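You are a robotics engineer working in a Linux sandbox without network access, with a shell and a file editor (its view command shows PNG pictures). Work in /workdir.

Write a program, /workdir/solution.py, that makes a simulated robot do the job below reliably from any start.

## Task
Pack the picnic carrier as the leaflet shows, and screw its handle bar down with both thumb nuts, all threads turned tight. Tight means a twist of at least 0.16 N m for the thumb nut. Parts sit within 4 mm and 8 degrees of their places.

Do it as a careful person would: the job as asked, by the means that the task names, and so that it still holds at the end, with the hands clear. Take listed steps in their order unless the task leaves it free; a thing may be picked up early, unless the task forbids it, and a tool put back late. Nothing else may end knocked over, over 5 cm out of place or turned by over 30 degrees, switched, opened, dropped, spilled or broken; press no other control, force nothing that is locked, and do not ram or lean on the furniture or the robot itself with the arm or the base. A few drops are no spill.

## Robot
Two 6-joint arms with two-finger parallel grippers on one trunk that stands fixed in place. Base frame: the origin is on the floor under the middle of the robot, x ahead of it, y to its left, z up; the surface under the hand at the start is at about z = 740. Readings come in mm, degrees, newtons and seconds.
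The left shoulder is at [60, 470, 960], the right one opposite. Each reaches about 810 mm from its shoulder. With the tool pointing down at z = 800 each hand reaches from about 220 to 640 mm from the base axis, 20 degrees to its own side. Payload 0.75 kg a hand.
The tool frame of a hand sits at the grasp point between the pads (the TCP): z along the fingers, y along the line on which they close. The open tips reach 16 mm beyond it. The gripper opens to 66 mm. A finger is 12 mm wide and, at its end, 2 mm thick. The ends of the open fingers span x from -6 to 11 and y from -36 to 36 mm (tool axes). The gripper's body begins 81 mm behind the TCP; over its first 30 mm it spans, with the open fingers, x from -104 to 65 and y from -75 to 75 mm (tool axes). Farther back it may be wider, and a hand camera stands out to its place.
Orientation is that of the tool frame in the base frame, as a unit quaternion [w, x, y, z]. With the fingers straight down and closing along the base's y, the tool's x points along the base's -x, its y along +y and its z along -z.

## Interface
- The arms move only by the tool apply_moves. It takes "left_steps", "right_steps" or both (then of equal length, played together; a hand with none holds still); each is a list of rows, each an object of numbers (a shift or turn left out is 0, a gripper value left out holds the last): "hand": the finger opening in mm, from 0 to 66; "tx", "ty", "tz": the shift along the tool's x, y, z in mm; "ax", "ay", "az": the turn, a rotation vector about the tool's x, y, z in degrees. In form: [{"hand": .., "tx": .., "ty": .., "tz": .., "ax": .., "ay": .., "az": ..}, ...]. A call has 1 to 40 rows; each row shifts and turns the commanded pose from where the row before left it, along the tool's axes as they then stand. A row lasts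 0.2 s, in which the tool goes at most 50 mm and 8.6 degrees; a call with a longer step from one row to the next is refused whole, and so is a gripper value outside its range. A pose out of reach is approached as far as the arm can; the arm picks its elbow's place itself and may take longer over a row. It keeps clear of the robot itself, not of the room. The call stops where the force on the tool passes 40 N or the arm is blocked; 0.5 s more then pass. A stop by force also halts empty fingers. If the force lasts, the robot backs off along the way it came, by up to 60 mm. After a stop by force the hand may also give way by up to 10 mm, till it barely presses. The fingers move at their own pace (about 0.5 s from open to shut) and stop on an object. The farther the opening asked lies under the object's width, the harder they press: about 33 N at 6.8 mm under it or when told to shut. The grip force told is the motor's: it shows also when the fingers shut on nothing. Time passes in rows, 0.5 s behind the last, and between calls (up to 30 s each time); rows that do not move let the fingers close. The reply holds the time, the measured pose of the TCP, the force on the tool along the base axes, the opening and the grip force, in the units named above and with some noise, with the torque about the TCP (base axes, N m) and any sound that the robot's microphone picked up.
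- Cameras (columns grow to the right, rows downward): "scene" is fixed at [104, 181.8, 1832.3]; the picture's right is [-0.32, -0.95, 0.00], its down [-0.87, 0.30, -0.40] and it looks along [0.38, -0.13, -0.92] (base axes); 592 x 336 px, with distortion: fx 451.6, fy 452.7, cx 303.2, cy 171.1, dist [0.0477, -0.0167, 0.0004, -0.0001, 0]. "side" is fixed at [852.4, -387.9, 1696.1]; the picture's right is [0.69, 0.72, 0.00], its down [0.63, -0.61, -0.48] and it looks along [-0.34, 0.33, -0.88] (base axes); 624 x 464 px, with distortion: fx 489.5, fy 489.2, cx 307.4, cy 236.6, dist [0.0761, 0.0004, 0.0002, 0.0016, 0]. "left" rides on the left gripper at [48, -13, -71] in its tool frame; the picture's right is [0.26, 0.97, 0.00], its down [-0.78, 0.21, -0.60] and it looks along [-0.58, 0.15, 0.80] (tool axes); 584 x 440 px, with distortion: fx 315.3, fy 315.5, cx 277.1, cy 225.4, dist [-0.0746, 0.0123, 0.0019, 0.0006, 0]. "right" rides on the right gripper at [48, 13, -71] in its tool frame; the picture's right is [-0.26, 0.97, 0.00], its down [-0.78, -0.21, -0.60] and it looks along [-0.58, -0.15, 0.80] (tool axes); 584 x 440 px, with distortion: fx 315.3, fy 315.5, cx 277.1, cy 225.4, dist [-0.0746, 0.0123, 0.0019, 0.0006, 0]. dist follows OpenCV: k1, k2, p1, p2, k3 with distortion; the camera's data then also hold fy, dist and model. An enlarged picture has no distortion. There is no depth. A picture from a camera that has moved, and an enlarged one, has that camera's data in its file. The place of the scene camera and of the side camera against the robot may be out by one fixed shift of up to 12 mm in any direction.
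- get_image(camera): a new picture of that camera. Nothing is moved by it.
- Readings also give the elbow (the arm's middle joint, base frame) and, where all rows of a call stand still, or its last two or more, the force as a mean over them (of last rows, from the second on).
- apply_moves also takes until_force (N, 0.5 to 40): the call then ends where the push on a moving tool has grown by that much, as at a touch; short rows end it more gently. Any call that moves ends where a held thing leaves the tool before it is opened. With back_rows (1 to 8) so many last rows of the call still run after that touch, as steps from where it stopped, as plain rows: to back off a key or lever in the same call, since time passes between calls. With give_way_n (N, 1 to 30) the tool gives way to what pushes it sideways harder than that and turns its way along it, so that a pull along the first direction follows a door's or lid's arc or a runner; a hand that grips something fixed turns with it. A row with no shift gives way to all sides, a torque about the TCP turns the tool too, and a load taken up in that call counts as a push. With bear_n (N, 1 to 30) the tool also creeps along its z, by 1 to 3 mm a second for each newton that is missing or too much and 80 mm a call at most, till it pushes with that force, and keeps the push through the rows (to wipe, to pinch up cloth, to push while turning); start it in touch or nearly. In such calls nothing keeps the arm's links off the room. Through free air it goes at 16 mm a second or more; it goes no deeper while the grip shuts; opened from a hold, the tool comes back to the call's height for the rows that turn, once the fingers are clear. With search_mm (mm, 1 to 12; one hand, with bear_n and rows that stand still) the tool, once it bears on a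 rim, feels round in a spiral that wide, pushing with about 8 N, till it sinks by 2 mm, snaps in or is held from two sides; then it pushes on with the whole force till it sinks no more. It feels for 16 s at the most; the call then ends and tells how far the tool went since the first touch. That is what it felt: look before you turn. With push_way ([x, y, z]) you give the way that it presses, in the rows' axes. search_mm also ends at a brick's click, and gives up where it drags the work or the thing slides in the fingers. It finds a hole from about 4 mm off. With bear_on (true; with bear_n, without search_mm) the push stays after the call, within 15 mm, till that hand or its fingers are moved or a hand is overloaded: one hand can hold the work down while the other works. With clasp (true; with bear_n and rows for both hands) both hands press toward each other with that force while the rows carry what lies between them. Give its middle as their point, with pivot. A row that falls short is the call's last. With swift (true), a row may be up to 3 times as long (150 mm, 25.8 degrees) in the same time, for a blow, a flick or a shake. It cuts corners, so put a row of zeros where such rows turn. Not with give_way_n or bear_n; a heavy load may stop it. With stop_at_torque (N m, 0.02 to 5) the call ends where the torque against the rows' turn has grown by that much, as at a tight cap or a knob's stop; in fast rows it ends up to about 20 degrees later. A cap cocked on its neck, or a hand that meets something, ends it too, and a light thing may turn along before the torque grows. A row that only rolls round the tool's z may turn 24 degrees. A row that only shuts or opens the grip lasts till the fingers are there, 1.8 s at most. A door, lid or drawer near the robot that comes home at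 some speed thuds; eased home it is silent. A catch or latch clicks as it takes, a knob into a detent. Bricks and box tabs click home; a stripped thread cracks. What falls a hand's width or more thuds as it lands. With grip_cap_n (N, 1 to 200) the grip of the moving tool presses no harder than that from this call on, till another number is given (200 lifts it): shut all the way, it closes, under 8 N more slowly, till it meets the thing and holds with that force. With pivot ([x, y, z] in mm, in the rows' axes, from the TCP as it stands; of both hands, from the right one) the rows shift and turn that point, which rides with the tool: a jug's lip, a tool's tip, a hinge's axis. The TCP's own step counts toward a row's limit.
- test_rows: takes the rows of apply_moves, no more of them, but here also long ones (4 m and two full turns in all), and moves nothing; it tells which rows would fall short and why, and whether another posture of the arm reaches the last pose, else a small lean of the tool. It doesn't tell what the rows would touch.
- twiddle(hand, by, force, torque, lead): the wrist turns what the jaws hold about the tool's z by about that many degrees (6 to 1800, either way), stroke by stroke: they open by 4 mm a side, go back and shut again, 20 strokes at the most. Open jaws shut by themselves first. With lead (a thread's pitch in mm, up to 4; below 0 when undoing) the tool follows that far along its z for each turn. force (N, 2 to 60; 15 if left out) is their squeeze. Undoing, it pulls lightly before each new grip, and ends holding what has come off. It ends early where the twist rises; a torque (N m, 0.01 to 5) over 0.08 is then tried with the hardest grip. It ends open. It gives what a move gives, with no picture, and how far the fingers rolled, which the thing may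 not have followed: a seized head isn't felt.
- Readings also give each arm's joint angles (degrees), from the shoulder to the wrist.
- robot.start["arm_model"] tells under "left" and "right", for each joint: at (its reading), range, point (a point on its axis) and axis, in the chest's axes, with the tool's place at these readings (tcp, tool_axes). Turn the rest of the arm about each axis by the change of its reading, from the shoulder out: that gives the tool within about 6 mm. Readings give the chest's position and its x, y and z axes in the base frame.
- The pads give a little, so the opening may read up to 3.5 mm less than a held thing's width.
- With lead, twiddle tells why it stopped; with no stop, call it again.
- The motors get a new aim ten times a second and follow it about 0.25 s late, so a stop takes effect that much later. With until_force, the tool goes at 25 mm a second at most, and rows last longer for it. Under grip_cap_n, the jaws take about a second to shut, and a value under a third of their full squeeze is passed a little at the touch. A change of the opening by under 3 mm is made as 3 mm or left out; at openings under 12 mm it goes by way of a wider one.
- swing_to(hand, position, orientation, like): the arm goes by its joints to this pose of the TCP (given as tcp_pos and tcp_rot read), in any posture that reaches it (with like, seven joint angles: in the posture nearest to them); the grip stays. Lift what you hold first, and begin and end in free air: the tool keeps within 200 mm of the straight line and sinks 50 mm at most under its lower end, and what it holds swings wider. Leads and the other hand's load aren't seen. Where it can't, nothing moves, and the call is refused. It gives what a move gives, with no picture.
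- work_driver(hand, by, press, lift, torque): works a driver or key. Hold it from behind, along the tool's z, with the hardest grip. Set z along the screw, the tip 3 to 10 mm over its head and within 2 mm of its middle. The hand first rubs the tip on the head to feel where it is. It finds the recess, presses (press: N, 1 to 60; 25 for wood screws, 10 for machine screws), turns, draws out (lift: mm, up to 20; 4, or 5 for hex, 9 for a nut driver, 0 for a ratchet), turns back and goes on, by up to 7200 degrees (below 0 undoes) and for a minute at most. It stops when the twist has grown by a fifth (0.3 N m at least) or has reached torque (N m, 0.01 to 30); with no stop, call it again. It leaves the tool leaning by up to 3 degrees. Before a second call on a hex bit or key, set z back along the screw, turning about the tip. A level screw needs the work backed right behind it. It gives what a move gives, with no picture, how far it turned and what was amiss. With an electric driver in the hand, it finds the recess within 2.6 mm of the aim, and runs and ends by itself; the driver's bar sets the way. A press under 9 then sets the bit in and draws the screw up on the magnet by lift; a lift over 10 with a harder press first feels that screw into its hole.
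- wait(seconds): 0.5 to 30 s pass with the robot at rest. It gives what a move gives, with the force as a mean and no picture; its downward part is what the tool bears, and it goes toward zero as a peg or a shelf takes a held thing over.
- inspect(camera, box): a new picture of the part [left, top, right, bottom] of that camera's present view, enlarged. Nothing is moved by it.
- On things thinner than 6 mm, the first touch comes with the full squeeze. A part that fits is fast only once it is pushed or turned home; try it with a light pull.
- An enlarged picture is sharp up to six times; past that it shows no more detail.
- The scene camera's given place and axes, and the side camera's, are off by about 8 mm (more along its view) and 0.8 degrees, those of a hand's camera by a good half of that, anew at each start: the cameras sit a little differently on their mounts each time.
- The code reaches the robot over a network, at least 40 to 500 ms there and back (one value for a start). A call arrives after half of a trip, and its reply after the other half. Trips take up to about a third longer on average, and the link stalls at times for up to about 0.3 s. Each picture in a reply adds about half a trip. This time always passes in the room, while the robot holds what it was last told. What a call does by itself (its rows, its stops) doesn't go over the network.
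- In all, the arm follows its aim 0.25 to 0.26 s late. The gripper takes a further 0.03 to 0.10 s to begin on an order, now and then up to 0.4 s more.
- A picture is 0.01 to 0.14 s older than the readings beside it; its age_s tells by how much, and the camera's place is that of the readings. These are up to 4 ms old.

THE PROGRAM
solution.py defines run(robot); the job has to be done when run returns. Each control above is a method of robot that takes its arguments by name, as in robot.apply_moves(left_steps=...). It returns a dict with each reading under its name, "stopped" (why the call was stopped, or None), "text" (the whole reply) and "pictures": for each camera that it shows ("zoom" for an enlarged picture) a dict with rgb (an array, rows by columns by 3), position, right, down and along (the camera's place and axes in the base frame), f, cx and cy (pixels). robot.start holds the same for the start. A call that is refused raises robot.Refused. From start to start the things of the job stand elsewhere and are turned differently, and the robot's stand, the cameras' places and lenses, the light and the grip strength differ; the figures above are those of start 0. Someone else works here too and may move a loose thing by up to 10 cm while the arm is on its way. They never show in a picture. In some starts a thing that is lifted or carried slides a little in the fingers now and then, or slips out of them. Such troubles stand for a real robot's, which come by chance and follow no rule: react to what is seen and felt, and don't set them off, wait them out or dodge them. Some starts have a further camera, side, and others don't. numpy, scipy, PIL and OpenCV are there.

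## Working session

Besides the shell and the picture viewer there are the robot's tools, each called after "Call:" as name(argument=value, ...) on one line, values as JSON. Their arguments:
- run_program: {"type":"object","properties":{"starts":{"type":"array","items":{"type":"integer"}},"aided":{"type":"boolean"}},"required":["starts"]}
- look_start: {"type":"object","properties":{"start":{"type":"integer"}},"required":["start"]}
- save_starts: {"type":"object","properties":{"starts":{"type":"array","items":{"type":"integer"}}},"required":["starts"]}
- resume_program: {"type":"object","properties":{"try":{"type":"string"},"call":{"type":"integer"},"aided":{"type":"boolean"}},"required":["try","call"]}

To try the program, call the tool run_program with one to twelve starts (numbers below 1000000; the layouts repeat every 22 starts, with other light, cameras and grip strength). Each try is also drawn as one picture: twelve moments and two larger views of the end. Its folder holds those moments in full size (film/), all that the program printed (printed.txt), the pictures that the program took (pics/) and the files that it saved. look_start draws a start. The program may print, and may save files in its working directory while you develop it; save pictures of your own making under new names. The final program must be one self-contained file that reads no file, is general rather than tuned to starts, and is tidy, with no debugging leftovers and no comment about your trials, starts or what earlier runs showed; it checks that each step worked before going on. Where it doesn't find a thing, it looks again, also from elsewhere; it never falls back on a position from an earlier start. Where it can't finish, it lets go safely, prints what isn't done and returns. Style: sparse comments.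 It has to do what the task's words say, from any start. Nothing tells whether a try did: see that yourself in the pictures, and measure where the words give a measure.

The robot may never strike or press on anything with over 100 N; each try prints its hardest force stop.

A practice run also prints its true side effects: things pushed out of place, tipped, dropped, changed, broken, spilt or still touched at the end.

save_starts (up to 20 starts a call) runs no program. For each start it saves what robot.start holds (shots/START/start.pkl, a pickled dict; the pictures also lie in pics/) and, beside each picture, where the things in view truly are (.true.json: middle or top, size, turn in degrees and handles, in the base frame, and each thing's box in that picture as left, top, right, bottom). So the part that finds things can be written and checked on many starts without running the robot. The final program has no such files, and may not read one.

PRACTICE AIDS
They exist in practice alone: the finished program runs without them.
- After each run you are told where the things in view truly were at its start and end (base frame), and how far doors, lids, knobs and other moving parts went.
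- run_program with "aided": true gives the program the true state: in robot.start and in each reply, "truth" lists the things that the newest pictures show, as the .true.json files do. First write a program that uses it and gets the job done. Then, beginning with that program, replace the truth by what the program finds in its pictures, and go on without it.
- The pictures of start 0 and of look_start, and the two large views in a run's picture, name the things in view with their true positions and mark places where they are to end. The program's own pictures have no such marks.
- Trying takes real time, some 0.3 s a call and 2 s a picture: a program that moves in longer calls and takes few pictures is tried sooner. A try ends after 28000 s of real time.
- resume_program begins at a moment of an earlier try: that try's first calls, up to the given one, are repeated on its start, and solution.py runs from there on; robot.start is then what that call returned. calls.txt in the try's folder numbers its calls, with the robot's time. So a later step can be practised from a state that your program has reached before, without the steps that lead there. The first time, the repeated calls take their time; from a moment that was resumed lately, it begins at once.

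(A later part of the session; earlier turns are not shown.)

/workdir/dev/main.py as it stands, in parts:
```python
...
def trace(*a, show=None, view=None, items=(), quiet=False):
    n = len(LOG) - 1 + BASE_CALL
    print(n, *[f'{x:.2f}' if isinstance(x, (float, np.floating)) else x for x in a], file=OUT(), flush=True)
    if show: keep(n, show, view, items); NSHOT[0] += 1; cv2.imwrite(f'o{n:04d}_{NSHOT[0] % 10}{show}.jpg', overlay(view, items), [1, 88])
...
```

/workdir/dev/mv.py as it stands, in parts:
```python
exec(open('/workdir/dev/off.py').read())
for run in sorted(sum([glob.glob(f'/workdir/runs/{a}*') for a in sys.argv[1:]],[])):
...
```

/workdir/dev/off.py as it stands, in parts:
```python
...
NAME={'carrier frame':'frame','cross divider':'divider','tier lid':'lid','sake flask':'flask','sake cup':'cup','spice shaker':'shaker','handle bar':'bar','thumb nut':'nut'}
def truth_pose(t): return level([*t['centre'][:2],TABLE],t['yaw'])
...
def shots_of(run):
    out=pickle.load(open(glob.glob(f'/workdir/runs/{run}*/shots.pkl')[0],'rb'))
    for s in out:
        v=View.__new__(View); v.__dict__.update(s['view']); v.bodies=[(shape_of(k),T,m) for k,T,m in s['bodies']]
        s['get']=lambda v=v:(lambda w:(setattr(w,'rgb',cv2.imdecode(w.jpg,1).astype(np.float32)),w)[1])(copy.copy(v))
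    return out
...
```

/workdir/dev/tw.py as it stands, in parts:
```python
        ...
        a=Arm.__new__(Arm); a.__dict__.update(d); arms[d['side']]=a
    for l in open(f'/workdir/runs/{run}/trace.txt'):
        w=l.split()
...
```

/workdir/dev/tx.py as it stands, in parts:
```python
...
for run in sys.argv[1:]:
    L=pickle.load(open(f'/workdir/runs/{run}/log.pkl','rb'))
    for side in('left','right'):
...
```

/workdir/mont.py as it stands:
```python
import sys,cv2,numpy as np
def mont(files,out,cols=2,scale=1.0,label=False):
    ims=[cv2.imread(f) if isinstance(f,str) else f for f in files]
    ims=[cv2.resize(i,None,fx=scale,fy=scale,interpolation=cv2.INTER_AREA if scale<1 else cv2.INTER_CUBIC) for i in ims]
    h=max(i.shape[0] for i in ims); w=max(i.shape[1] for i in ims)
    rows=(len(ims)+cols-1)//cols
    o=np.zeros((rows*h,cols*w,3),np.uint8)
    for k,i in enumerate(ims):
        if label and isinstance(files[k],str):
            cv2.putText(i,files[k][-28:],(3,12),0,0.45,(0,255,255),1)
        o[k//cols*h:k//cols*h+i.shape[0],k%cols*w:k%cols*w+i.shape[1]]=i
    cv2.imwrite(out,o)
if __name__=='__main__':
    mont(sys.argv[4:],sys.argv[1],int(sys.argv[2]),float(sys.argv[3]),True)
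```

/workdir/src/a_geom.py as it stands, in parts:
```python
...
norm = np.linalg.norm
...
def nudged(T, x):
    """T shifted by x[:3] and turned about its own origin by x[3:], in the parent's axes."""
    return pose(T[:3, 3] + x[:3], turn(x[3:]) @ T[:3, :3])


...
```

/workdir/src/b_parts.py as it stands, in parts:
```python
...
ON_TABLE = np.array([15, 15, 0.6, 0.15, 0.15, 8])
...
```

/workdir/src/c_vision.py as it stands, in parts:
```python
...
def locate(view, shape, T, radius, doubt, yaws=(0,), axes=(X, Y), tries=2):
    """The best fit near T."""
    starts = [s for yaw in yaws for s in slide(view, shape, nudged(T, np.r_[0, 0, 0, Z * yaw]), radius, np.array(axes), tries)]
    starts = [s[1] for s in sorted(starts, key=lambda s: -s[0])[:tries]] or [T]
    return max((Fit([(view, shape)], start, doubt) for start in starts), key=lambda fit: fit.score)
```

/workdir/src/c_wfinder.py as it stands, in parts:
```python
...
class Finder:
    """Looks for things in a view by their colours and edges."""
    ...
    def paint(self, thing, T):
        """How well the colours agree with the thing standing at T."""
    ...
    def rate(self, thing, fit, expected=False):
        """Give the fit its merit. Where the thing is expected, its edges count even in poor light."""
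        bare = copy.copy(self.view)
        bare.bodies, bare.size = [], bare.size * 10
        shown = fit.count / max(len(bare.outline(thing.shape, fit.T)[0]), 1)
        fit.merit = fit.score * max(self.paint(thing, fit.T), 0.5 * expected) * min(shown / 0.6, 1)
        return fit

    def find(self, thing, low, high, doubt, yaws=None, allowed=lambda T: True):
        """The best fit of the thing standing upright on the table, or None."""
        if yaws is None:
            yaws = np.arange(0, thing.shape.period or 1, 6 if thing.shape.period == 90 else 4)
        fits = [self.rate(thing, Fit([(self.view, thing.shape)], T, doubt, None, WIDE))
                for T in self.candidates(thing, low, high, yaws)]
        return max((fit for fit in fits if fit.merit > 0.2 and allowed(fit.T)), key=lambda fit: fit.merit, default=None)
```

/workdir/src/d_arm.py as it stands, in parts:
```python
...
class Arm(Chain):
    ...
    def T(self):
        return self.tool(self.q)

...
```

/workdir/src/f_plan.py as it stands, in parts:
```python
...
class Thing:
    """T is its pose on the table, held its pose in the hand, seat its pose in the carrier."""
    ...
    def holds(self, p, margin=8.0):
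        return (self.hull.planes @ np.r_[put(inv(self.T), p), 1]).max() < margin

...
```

View /tmp/m.png

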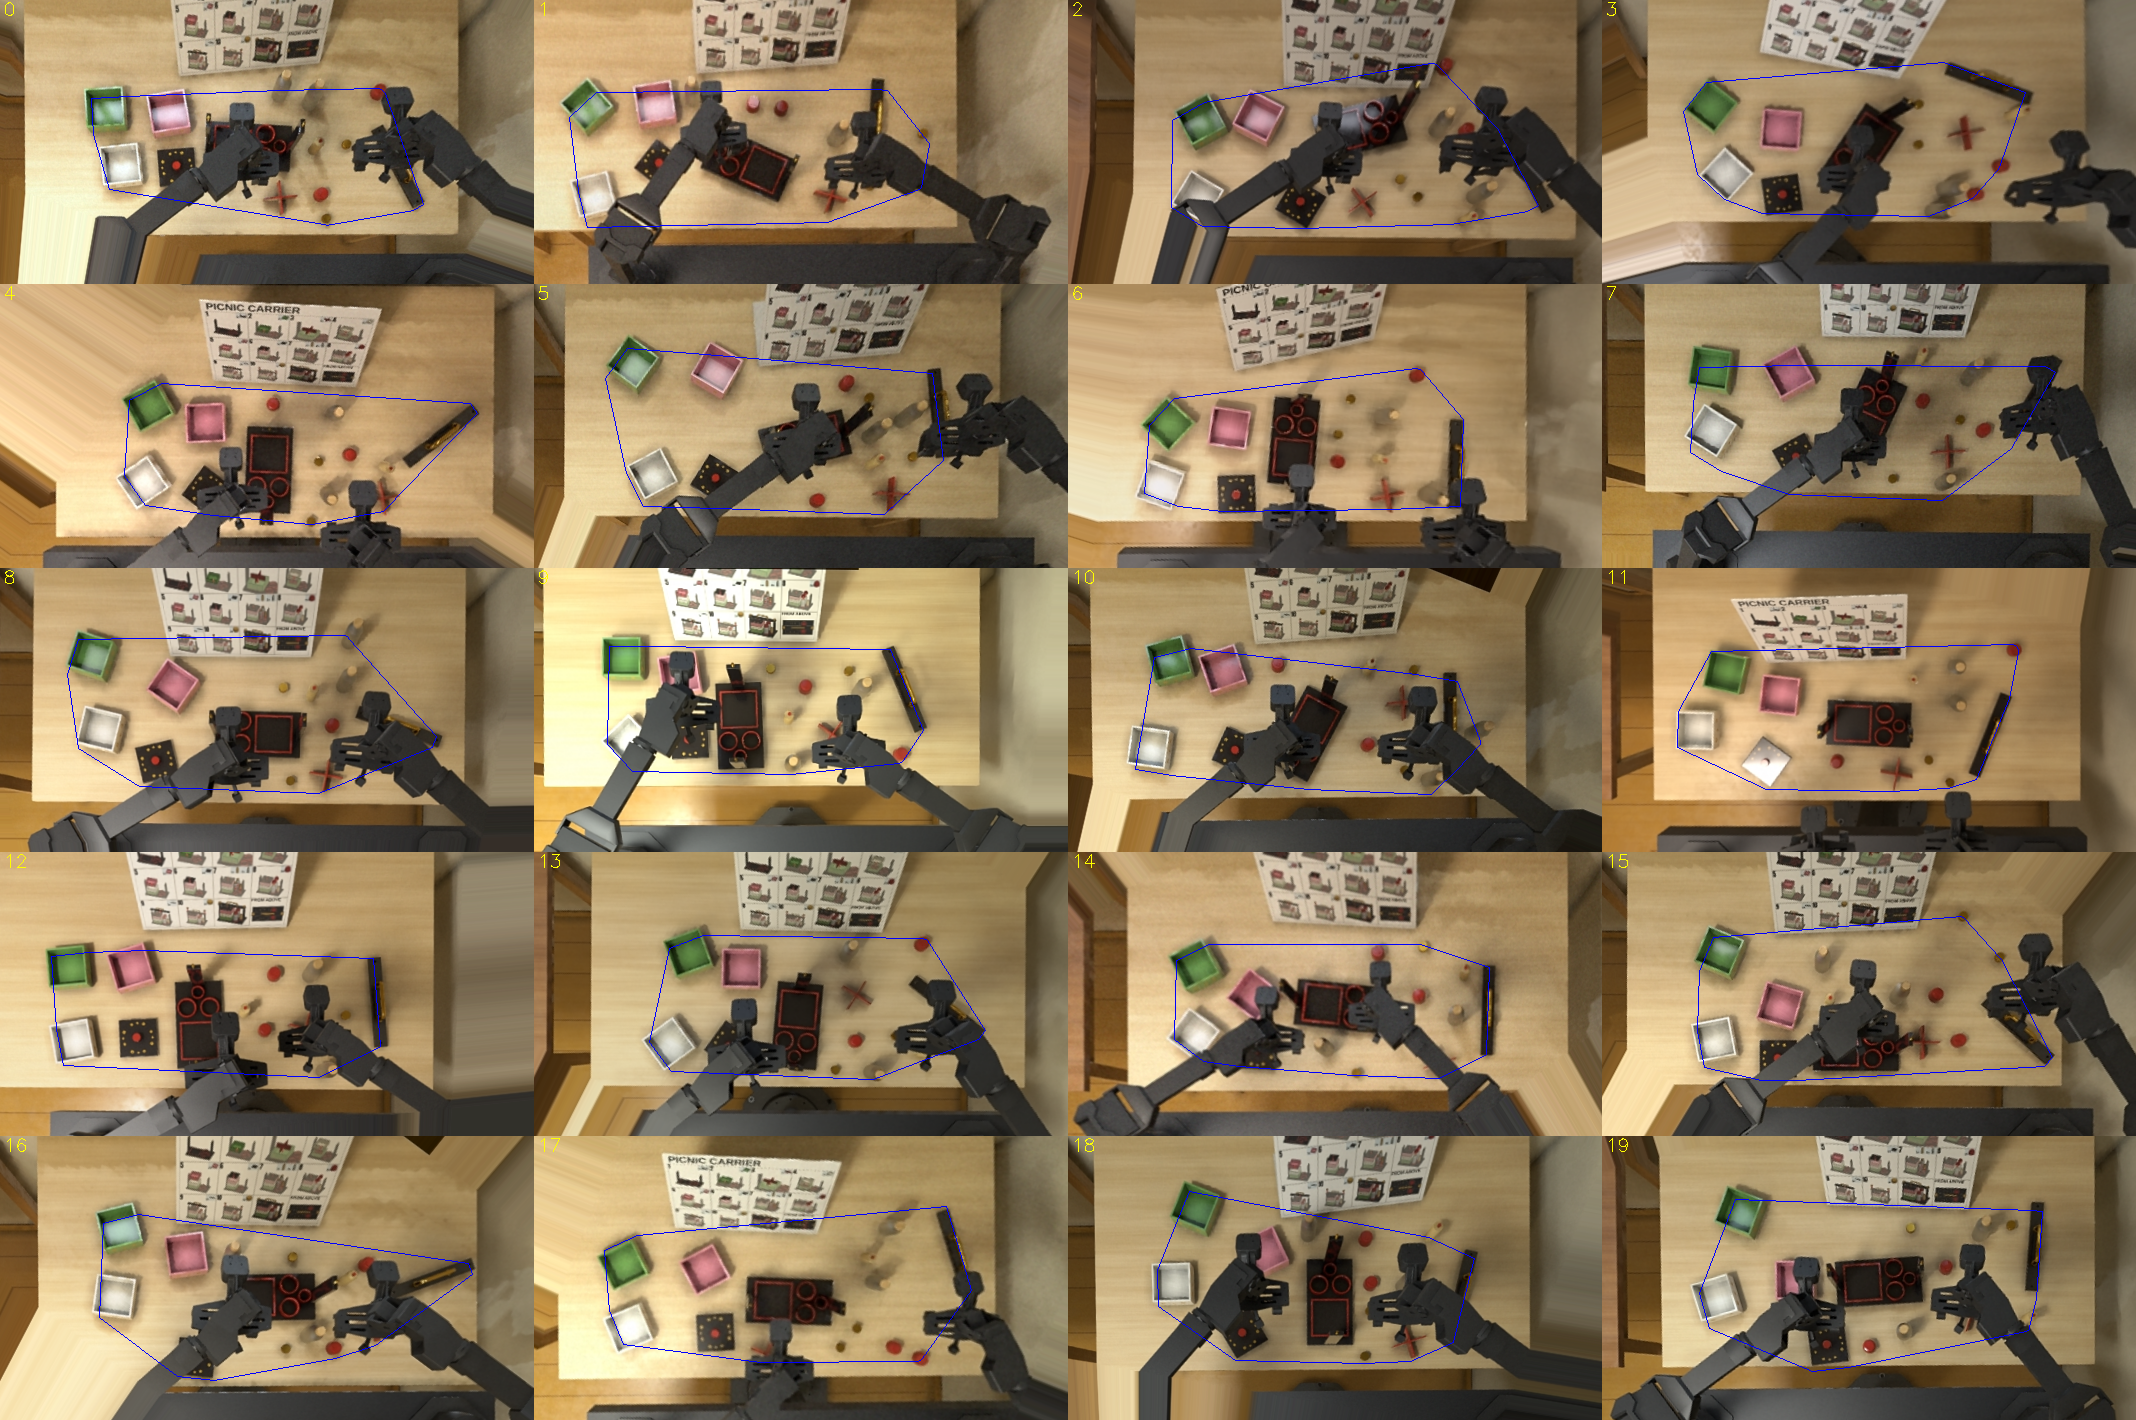

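```bash
cd /workdir && python3 - <<'E'
import pickle,glob,numpy as np
for run in sorted(glob.glob('runs/0[23]*')):
    try: L=pickle.load(open(run+'/log.pkl','rb')); tr=open(run+'/trace.txt').read().split('\n')
    except Exception as e: continue
    for k,l in enumerate(tr):
        if 'slipped' in l and 'AGAIN' in l:
            i=int(l.split()[0]); t=[x for x in tr[:k] if ' took ' in x][-1]; j=int(t.split()[0]); s='left' if ' left ' in t else 'right'
            if i>=len(L): continue
            print(run,l,'| took at',j,L[j][2][s+'_tcp_pos'],L[j][2]['time'],'slip at',L[i][2][s+'_tcp_pos'],L[i][2]['time'],len(L[i][1].get(s+'_steps',[])),L[i][2]['stopped'], [x for x in L[i][2]['text'].split('\n') if 'sound' in x])
            print('     ',[x[:90] for x in tr[k+1:k+12] if 'search ' in x and 'None' not in x])
E
```

```text
runs/030_start2 120 AGAIN the frame slipped from the hand | took at 114 [563.7, -53.6, 771.2] 250.4 slip at [358.7, -12.0, 797.6] 262.5 26 stopped in row 26 (right hand): the held thing left the tool; the commanded pose is now the measured one []
      ['132 search frame 0.69 [367.12  -9.83 739.69]']
runs/030_start2 362 AGAIN the pink tier slipped from the hand | took at 361 [528.8, 264.2, 780.0] 735.7 slip at [464.1, 161.5, 843.8] 738.4 17 stopped in row 5 (left hand): the held thing left the tool; the commanded pose is now the measured one []
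      ['374 search pink tier 0.61 [561.61 220.78 739.99]']
runs/031_start11 301 AGAIN the lid slipped from the hand | took at 230 [364.0, 317.5, 769.5] 398.9 slip at [338.0, 265.4, 793.2] 500.6 37 None []
      ['323 search lid 0.51 [347.88 265.05 739.92]']
runs/031_start14 303 AGAIN the flask slipped from the hand | took at 302 [453.1, -351.0, 851.5] 500.5 slip at [467.3, -304.6, 957.7] 502.6 20 stopped in row 5 (right hand): the held thing left the tool; the commanded pose is now the measured one []
      ['315 search flask 0.42 [ 450.86 -350.59  740.17]']
runs/031_start14 418 AGAIN the cup slipped from the hand | took at 417 [545.0, -240.1, 761.6] 679.3 slip at [502.3, -183.7, 876.9] 682.6 33 stopped in row 11 (right hand): the held thing left the tool; the commanded pose is now the measured one []
      ['430 search cup 0.34 [571.5  -77.31 740.02]']
```

```bash
cd /workdir && cat > dev/sp.py <<'E'
exec(open('/workdir/dev/off.py').read())
rng=np.random.default_rng(1); out=[]
for run in sys.argv[2:]:
    names={int(l.split()[0]):l.split(' spot ')[1].rsplit(' [',1)[0].rsplit(' ',2)[0] for l in open(f'/workdir/runs/{run}/trace.txt') if ' spot ' in l}
    L=pickle.load(open(f'/workdir/runs/{run}/log.pkl','rb'))
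    for s in shots_of(run):
        if s['show']!='spot': continue
        name=names[s['n']]; F=s['items'][0][1]
        P0=min((T for nm,T,*_ in s['things'] if nm==name),key=lambda T:norm(T[:3,3]-F[:3,3]))
        tr=[x for x in L[s['n']][2].get('truth',[]) if NAME.get(x['name'],x['name'])==name]
        if not tr: continue
        true=truth_pose(min(tr,key=lambda x:norm(x['centre'][:2]-P0[:2,3])))
        if norm(true[:2,3]-P0[:2,3])>130: continue
        th=Thing(name,P0); v=s['get'](); finder=Finder(v)
        others=[Thing(nm,T) for nm,T,seat,held,lost in s['things'] if T is not P0 and not lost and np.abs(T-P0).max()>1e-6]
        ok=lambda T: not any(o.holds(T[:3,3]+8*Z) for o in others)
        alt=None
        for k in range(3):
            a=rng.uniform(0,2*np.pi); P=P0 if k==0 else nudged(P0,np.r_[rng.uniform(25,70)*np.array([np.cos(a),np.sin(a)]),0,0,0,rng.uniform(-10,10)])
            f=finder.rate(th,locate(v,th.shape,P,10,ON_TABLE),True)
            if k==0: p=P0[:3,3]; alt=finder.find(th,p-125,p+125,ON_TABLE,None,ok)
            e=lambda f:norm(f.T[:2,3]-true[:2,3])
            out.append((run,s['n'],name,k,f.merit,f.score,finder.paint(th,f.T),f.count,e(f),*( (alt.merit,alt.score,finder.paint(th,alt.T),alt.count,e(alt)) if alt else (0,0,0,0,999))))
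pickle.dump(out,open(f'/tmp/sp{sys.argv[1]}.pkl','wb'))
E
(timeout 550 python3 dev/sp.py 0 031_start8 031_start9 031_start10 031_start11 031_start12 030_start1 030_start2 & timeout 550 python3 dev/sp.py 1 031_start13 031_start14 031_start15 030_start4 030_start5 030_start6 030_start7; wait); python3 - <<'E'
import pickle,numpy as np
R=pickle.load(open('/tmp/sp0.pkl','rb'))+pickle.load(open('/tmp/sp1.pkl','rb'))
print(len(R))
f=lambda r:' '.join(f'{x:.2f}' if isinstance(x,float) else str(x) for x in r)
print('expected right, alt wrong or low merit')
for r in R:
    if r[8]<9 and ((r[13]>9 and r[9]>0.8*r[4]) or r[4]<0.25): print(f(r))
print('expected wrong with merit')
for r in R:
    if r[8]>9 and r[4]>0.15: print(f(r))
print('no alt', sum(r[13]>9 for r in R if r[3]==0), 'of', sum(r[3]==0 for r in R))
E
```

```text
1116
expected right, alt wrong or low merit
031_start8 247 shaker 0 0.23009856 0.44 0.520515 123 2.22 0.23079646 0.44 0.5202975 123 2.21
031_start8 296 flask 0 0.22813793 0.43 0.53034765 128 4.96 0.22826353 0.43 0.53017116 128 5.03
031_start9 687 shaker 0 0.24 0.48 0.48582625 126 2.68 0.24669456 0.48 0.5181722 126 2.68
031_start9 707 shaker 0 0.14 0.27 0.46046835 135 7.12 0 0 0 0 999
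030_start1 239 shaker 0 0.23 0.46 0.33057162 127 1.89 0 0 0 0 999
030_start1 262 shaker 0 0.25 0.49 0.40594244 123 0.92 0.24936613 0.49 0.50729895 123 0.94
030_start1 443 bar 0 0.43714556 0.68 0.6386853 291 1.27 0.414069 0.57 0.7297052 289 9.87
030_start2 286 divider 0 0.42 0.84 0.40954477 215 8.88 0.37656704 0.56 0.67429775 215 9.41
031_start13 390 bar 0 0.36 0.72 0.39352506 289 2.84 0.38379502 0.46 0.83908296 184 79.62
031_start13 396 bar 0 0.36 0.73 0.3907161 291 2.70 0.4066551 0.49 0.83027524 186 79.88
031_start13 402 bar 0 0.36 0.72 0.40959328 287 2.63 0.37461144 0.47 0.8025215 188 75.86
031_start13 408 bar 0 0.36 0.73 0.4069375 292 2.67 0.3882352 0.47 0.83230287 182 83.94
031_start14 617 nut 0 0.00 0.00 0.00 0 7.58 0 0 0 0 999
030_start4 94 nut 0 0.21679114 0.40 0.5357146 111 2.91 0.22755712 0.41 0.5597899 111 2.93
030_start4 242 shaker 0 0.24 0.48 0.36771542 127 3.51 0 0 0 0 999
030_start7 102 frame 0 0.22690877 0.36 0.6257042 894 4.79 0.4137156 0.61 0.68060446 888 3.25
030_start7 318 shaker 0 0.20 0.40 0.35782743 103 3.22 0 0 0 0 999
expected wrong with merit
031_start8 65 divider 1 0.20 0.40 0.4882153 207 17.18 0.6535682 0.72 0.90204066 189 0.66
031_start8 152 divider 1 0.2891357 0.47 0.6137325 57 65.83 0.63628095 0.76 0.83422637 204 1.80
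031_start9 203 white tier 1 0.23761268 0.42 0.5685548 379 28.38 0.57616013 0.68 0.85100114 495 3.97
031_start9 707 shaker 2 0.32 0.65 0.00 38 48.81 0 0 0 0 999
031_start10 61 cup 0 0.31515655 0.44 0.7186508 192 10.34 0.29924726 0.44 0.68428737 192 10.35
031_start10 125 divider 1 0.18 0.37 0.39290518 132 31.05 0.6381875 0.80 0.7946392 193 7.69
031_start10 173 pink tier 2 0.16864851 0.32 0.5347473 373 51.98 0.54815155 0.70 0.7830965 494 7.13
031_start10 458 flask 0 0.45831227 0.55 0.8383914 140 9.17 0.4597701 0.55 0.8383815 140 9.17
031_start10 517 cup 0 0.3615883 0.51 0.71403575 158 10.71 0.3651111 0.51 0.72099656 158 10.71
031_start10 606 nut 0 0.3285008 0.44 0.7450136 107 9.78 0.3402552 0.44 0.76744395 107 9.76
031_start10 608 nut 0 0.3890047 0.42 0.92980576 93 9.38 0.389327 0.42 0.92754364 93 9.38
031_start10 718 nut 0 0.27 0.54 0.17027585 89 9.12 0 0 0 0 999
031_start11 325 lid 1 0.16 0.31 0.32628742 208 19.27 0.5337571 0.82 0.6491118 207 3.46
031_start11 328 lid 1 0.18 0.35 0.3457417 178 33.89 0.61961174 0.84 0.741653 256 3.65
031_start11 505 lid 1 0.15 0.31 0.32810706 163 41.35 0.4165235 0.71 0.5887617 214 3.15
031_start11 611 lid 2 0.15 0.31 0.3725487 150 57.94 0.5492564 0.79 0.69533014 231 3.09
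031_start12 91 cup 0 0.43365073 0.59 0.7385283 185 10.64 0.44606048 0.58 0.7654802 185 10.63
030_start2 105 nut 0 0.38204134 0.45 0.8560417 101 9.38 0.3826076 0.45 0.8557556 101 9.37
030_start2 356 pink tier 1 0.18 0.36 0.49675977 308 45.05 0.53149956 0.72 0.74131626 504 6.70
030_start2 484 flask 0 0.39851728 0.46 0.85783345 136 9.05 0.39836612 0.46 0.857811 136 9.05
030_start2 508 flask 0 0.34386826 0.48 0.7213367 138 10.03 0.34394166 0.48 0.72140825 138 10.03
030_start2 529 cup 0 0.4466668 0.61 0.72815984 149 10.30 0.4469185 0.61 0.7282389 149 10.30
030_start2 557 cup 0 0.4240175 0.61 0.6997447 147 11.91 0.42384803 0.61 0.7003367 147 11.90
030_start2 597 bar 0 0.40 0.81 0.4164217 282 10.79 0.46434355 0.57 0.81539285 181 63.25
030_start2 600 bar 0 0.27 0.54 0.32265183 276 65.77 0.4235013 0.82 0.5185919 334 10.76
030_start2 603 bar 0 0.42 0.85 0.47966325 361 10.83 0.3672284 0.70 0.5257347 365 18.93
030_start2 628 nut 0 0.49423712 0.61 0.81295425 85 9.13 0.49487838 0.61 0.8140912 85 9.14
031_start13 59 lid 1 0.16 0.31 0.3628624 177 24.39 0.5437393 0.75 0.7290282 239 1.40
031_start13 93 frame 1 0.15014766 0.29 0.51528203 480 64.19 0.53143597 0.69 0.7703126 797 1.97
031_start13 128 green tier 2 0.21266626 0.30 0.7074171 410 14.08 0.4573848 0.57 0.803659 504 2.12
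031_start13 177 white tier 2 0.21085492 0.41 0.5129588 345 25.35 0.54750794 0.71 0.77166766 501 1.23
031_start13 205 pink tier 2 0.1562969 0.24 0.6486912 285 61.60 0.5044535 0.68 0.745607 500 2.22
031_start13 393 bar 0 0.23 0.47 0.24426374 284 80.48 0.3303957 0.66 0.50341076 341 4.32
031_start13 399 bar 0 0.23 0.47 0.42856446 285 78.82 0.36970598 0.71 0.5189035 346 2.63
031_start13 399 bar 1 0.22 0.44 0.241978 214 132.76 0.36970598 0.71 0.5189035 346 2.63
031_start13 402 bar 2 0.4086589 0.56 0.72916603 226 46.56 0.37461144 0.47 0.8025215 188 75.86
031_start13 405 bar 0 0.24 0.48 0.33853468 286 78.42 0.35055158 0.67 0.5244205 336 4.27
031_start13 405 bar 2 0.17 0.34 0.073620476 364 53.30 0.35055158 0.67 0.5244205 336 4.27
031_start13 411 bar 0 0.23 0.46 0.31090206 282 83.95 0.3236065 0.64 0.508843 344 4.51
031_start14 124 green tier 0 0.44826445 0.60 0.74679816 521 9.79 0.44770914 0.60 0.74633735 521 9.77
031_start14 124 green tier 1 0.17146888 0.31 0.555137 459 38.23 0.44770914 0.60 0.74633735 521 9.77
031_start14 154 divider 1 0.17 0.34 0.43132746 113 31.92 0.60087764 0.76 0.7913071 198 3.91
031_start14 182 white tier 0 0.5248836 0.69 0.7640867 524 9.83 0.3186521 0.51 0.6190727 511 6.61
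031_start14 182 white tier 1 0.23 0.45 0.4359909 382 23.32 0.3186521 0.51 0.6190727 511 6.61
031_start15 182 lid 1 0.21 0.41 0.36869073 181 38.44 0.55731195 0.77 0.72218406 258 3.37
030_start4 78 lid 0 0.4534679 0.63 0.720201 229 9.59 0.46470737 0.63 0.7344814 229 9.59
030_start4 131 green tier 2 0.18373683 0.30 0.6157371 463 28.47 0.50215745 0.67 0.7493115 499 7.99
030_start4 199 pink tier 1 0.15476638 0.31 0.50710756 467 25.28 0.5172257 0.69 0.75041646 491 6.75
030_start5 215 lid 2 0.17 0.33 0.3517607 205 36.30 0.6683778 0.84 0.7932949 217 3.21
030_start5 388 bar 2 0.15540953 0.21 0.7341212 180 71.66 0.42686066 0.51 0.8424746 194 59.74
030_start7 190 white tier 2 0.18560344 0.26 0.7140276 425 44.25 0.68253 0.80 0.8552092 489 1.93
no alt 55 of 372
```

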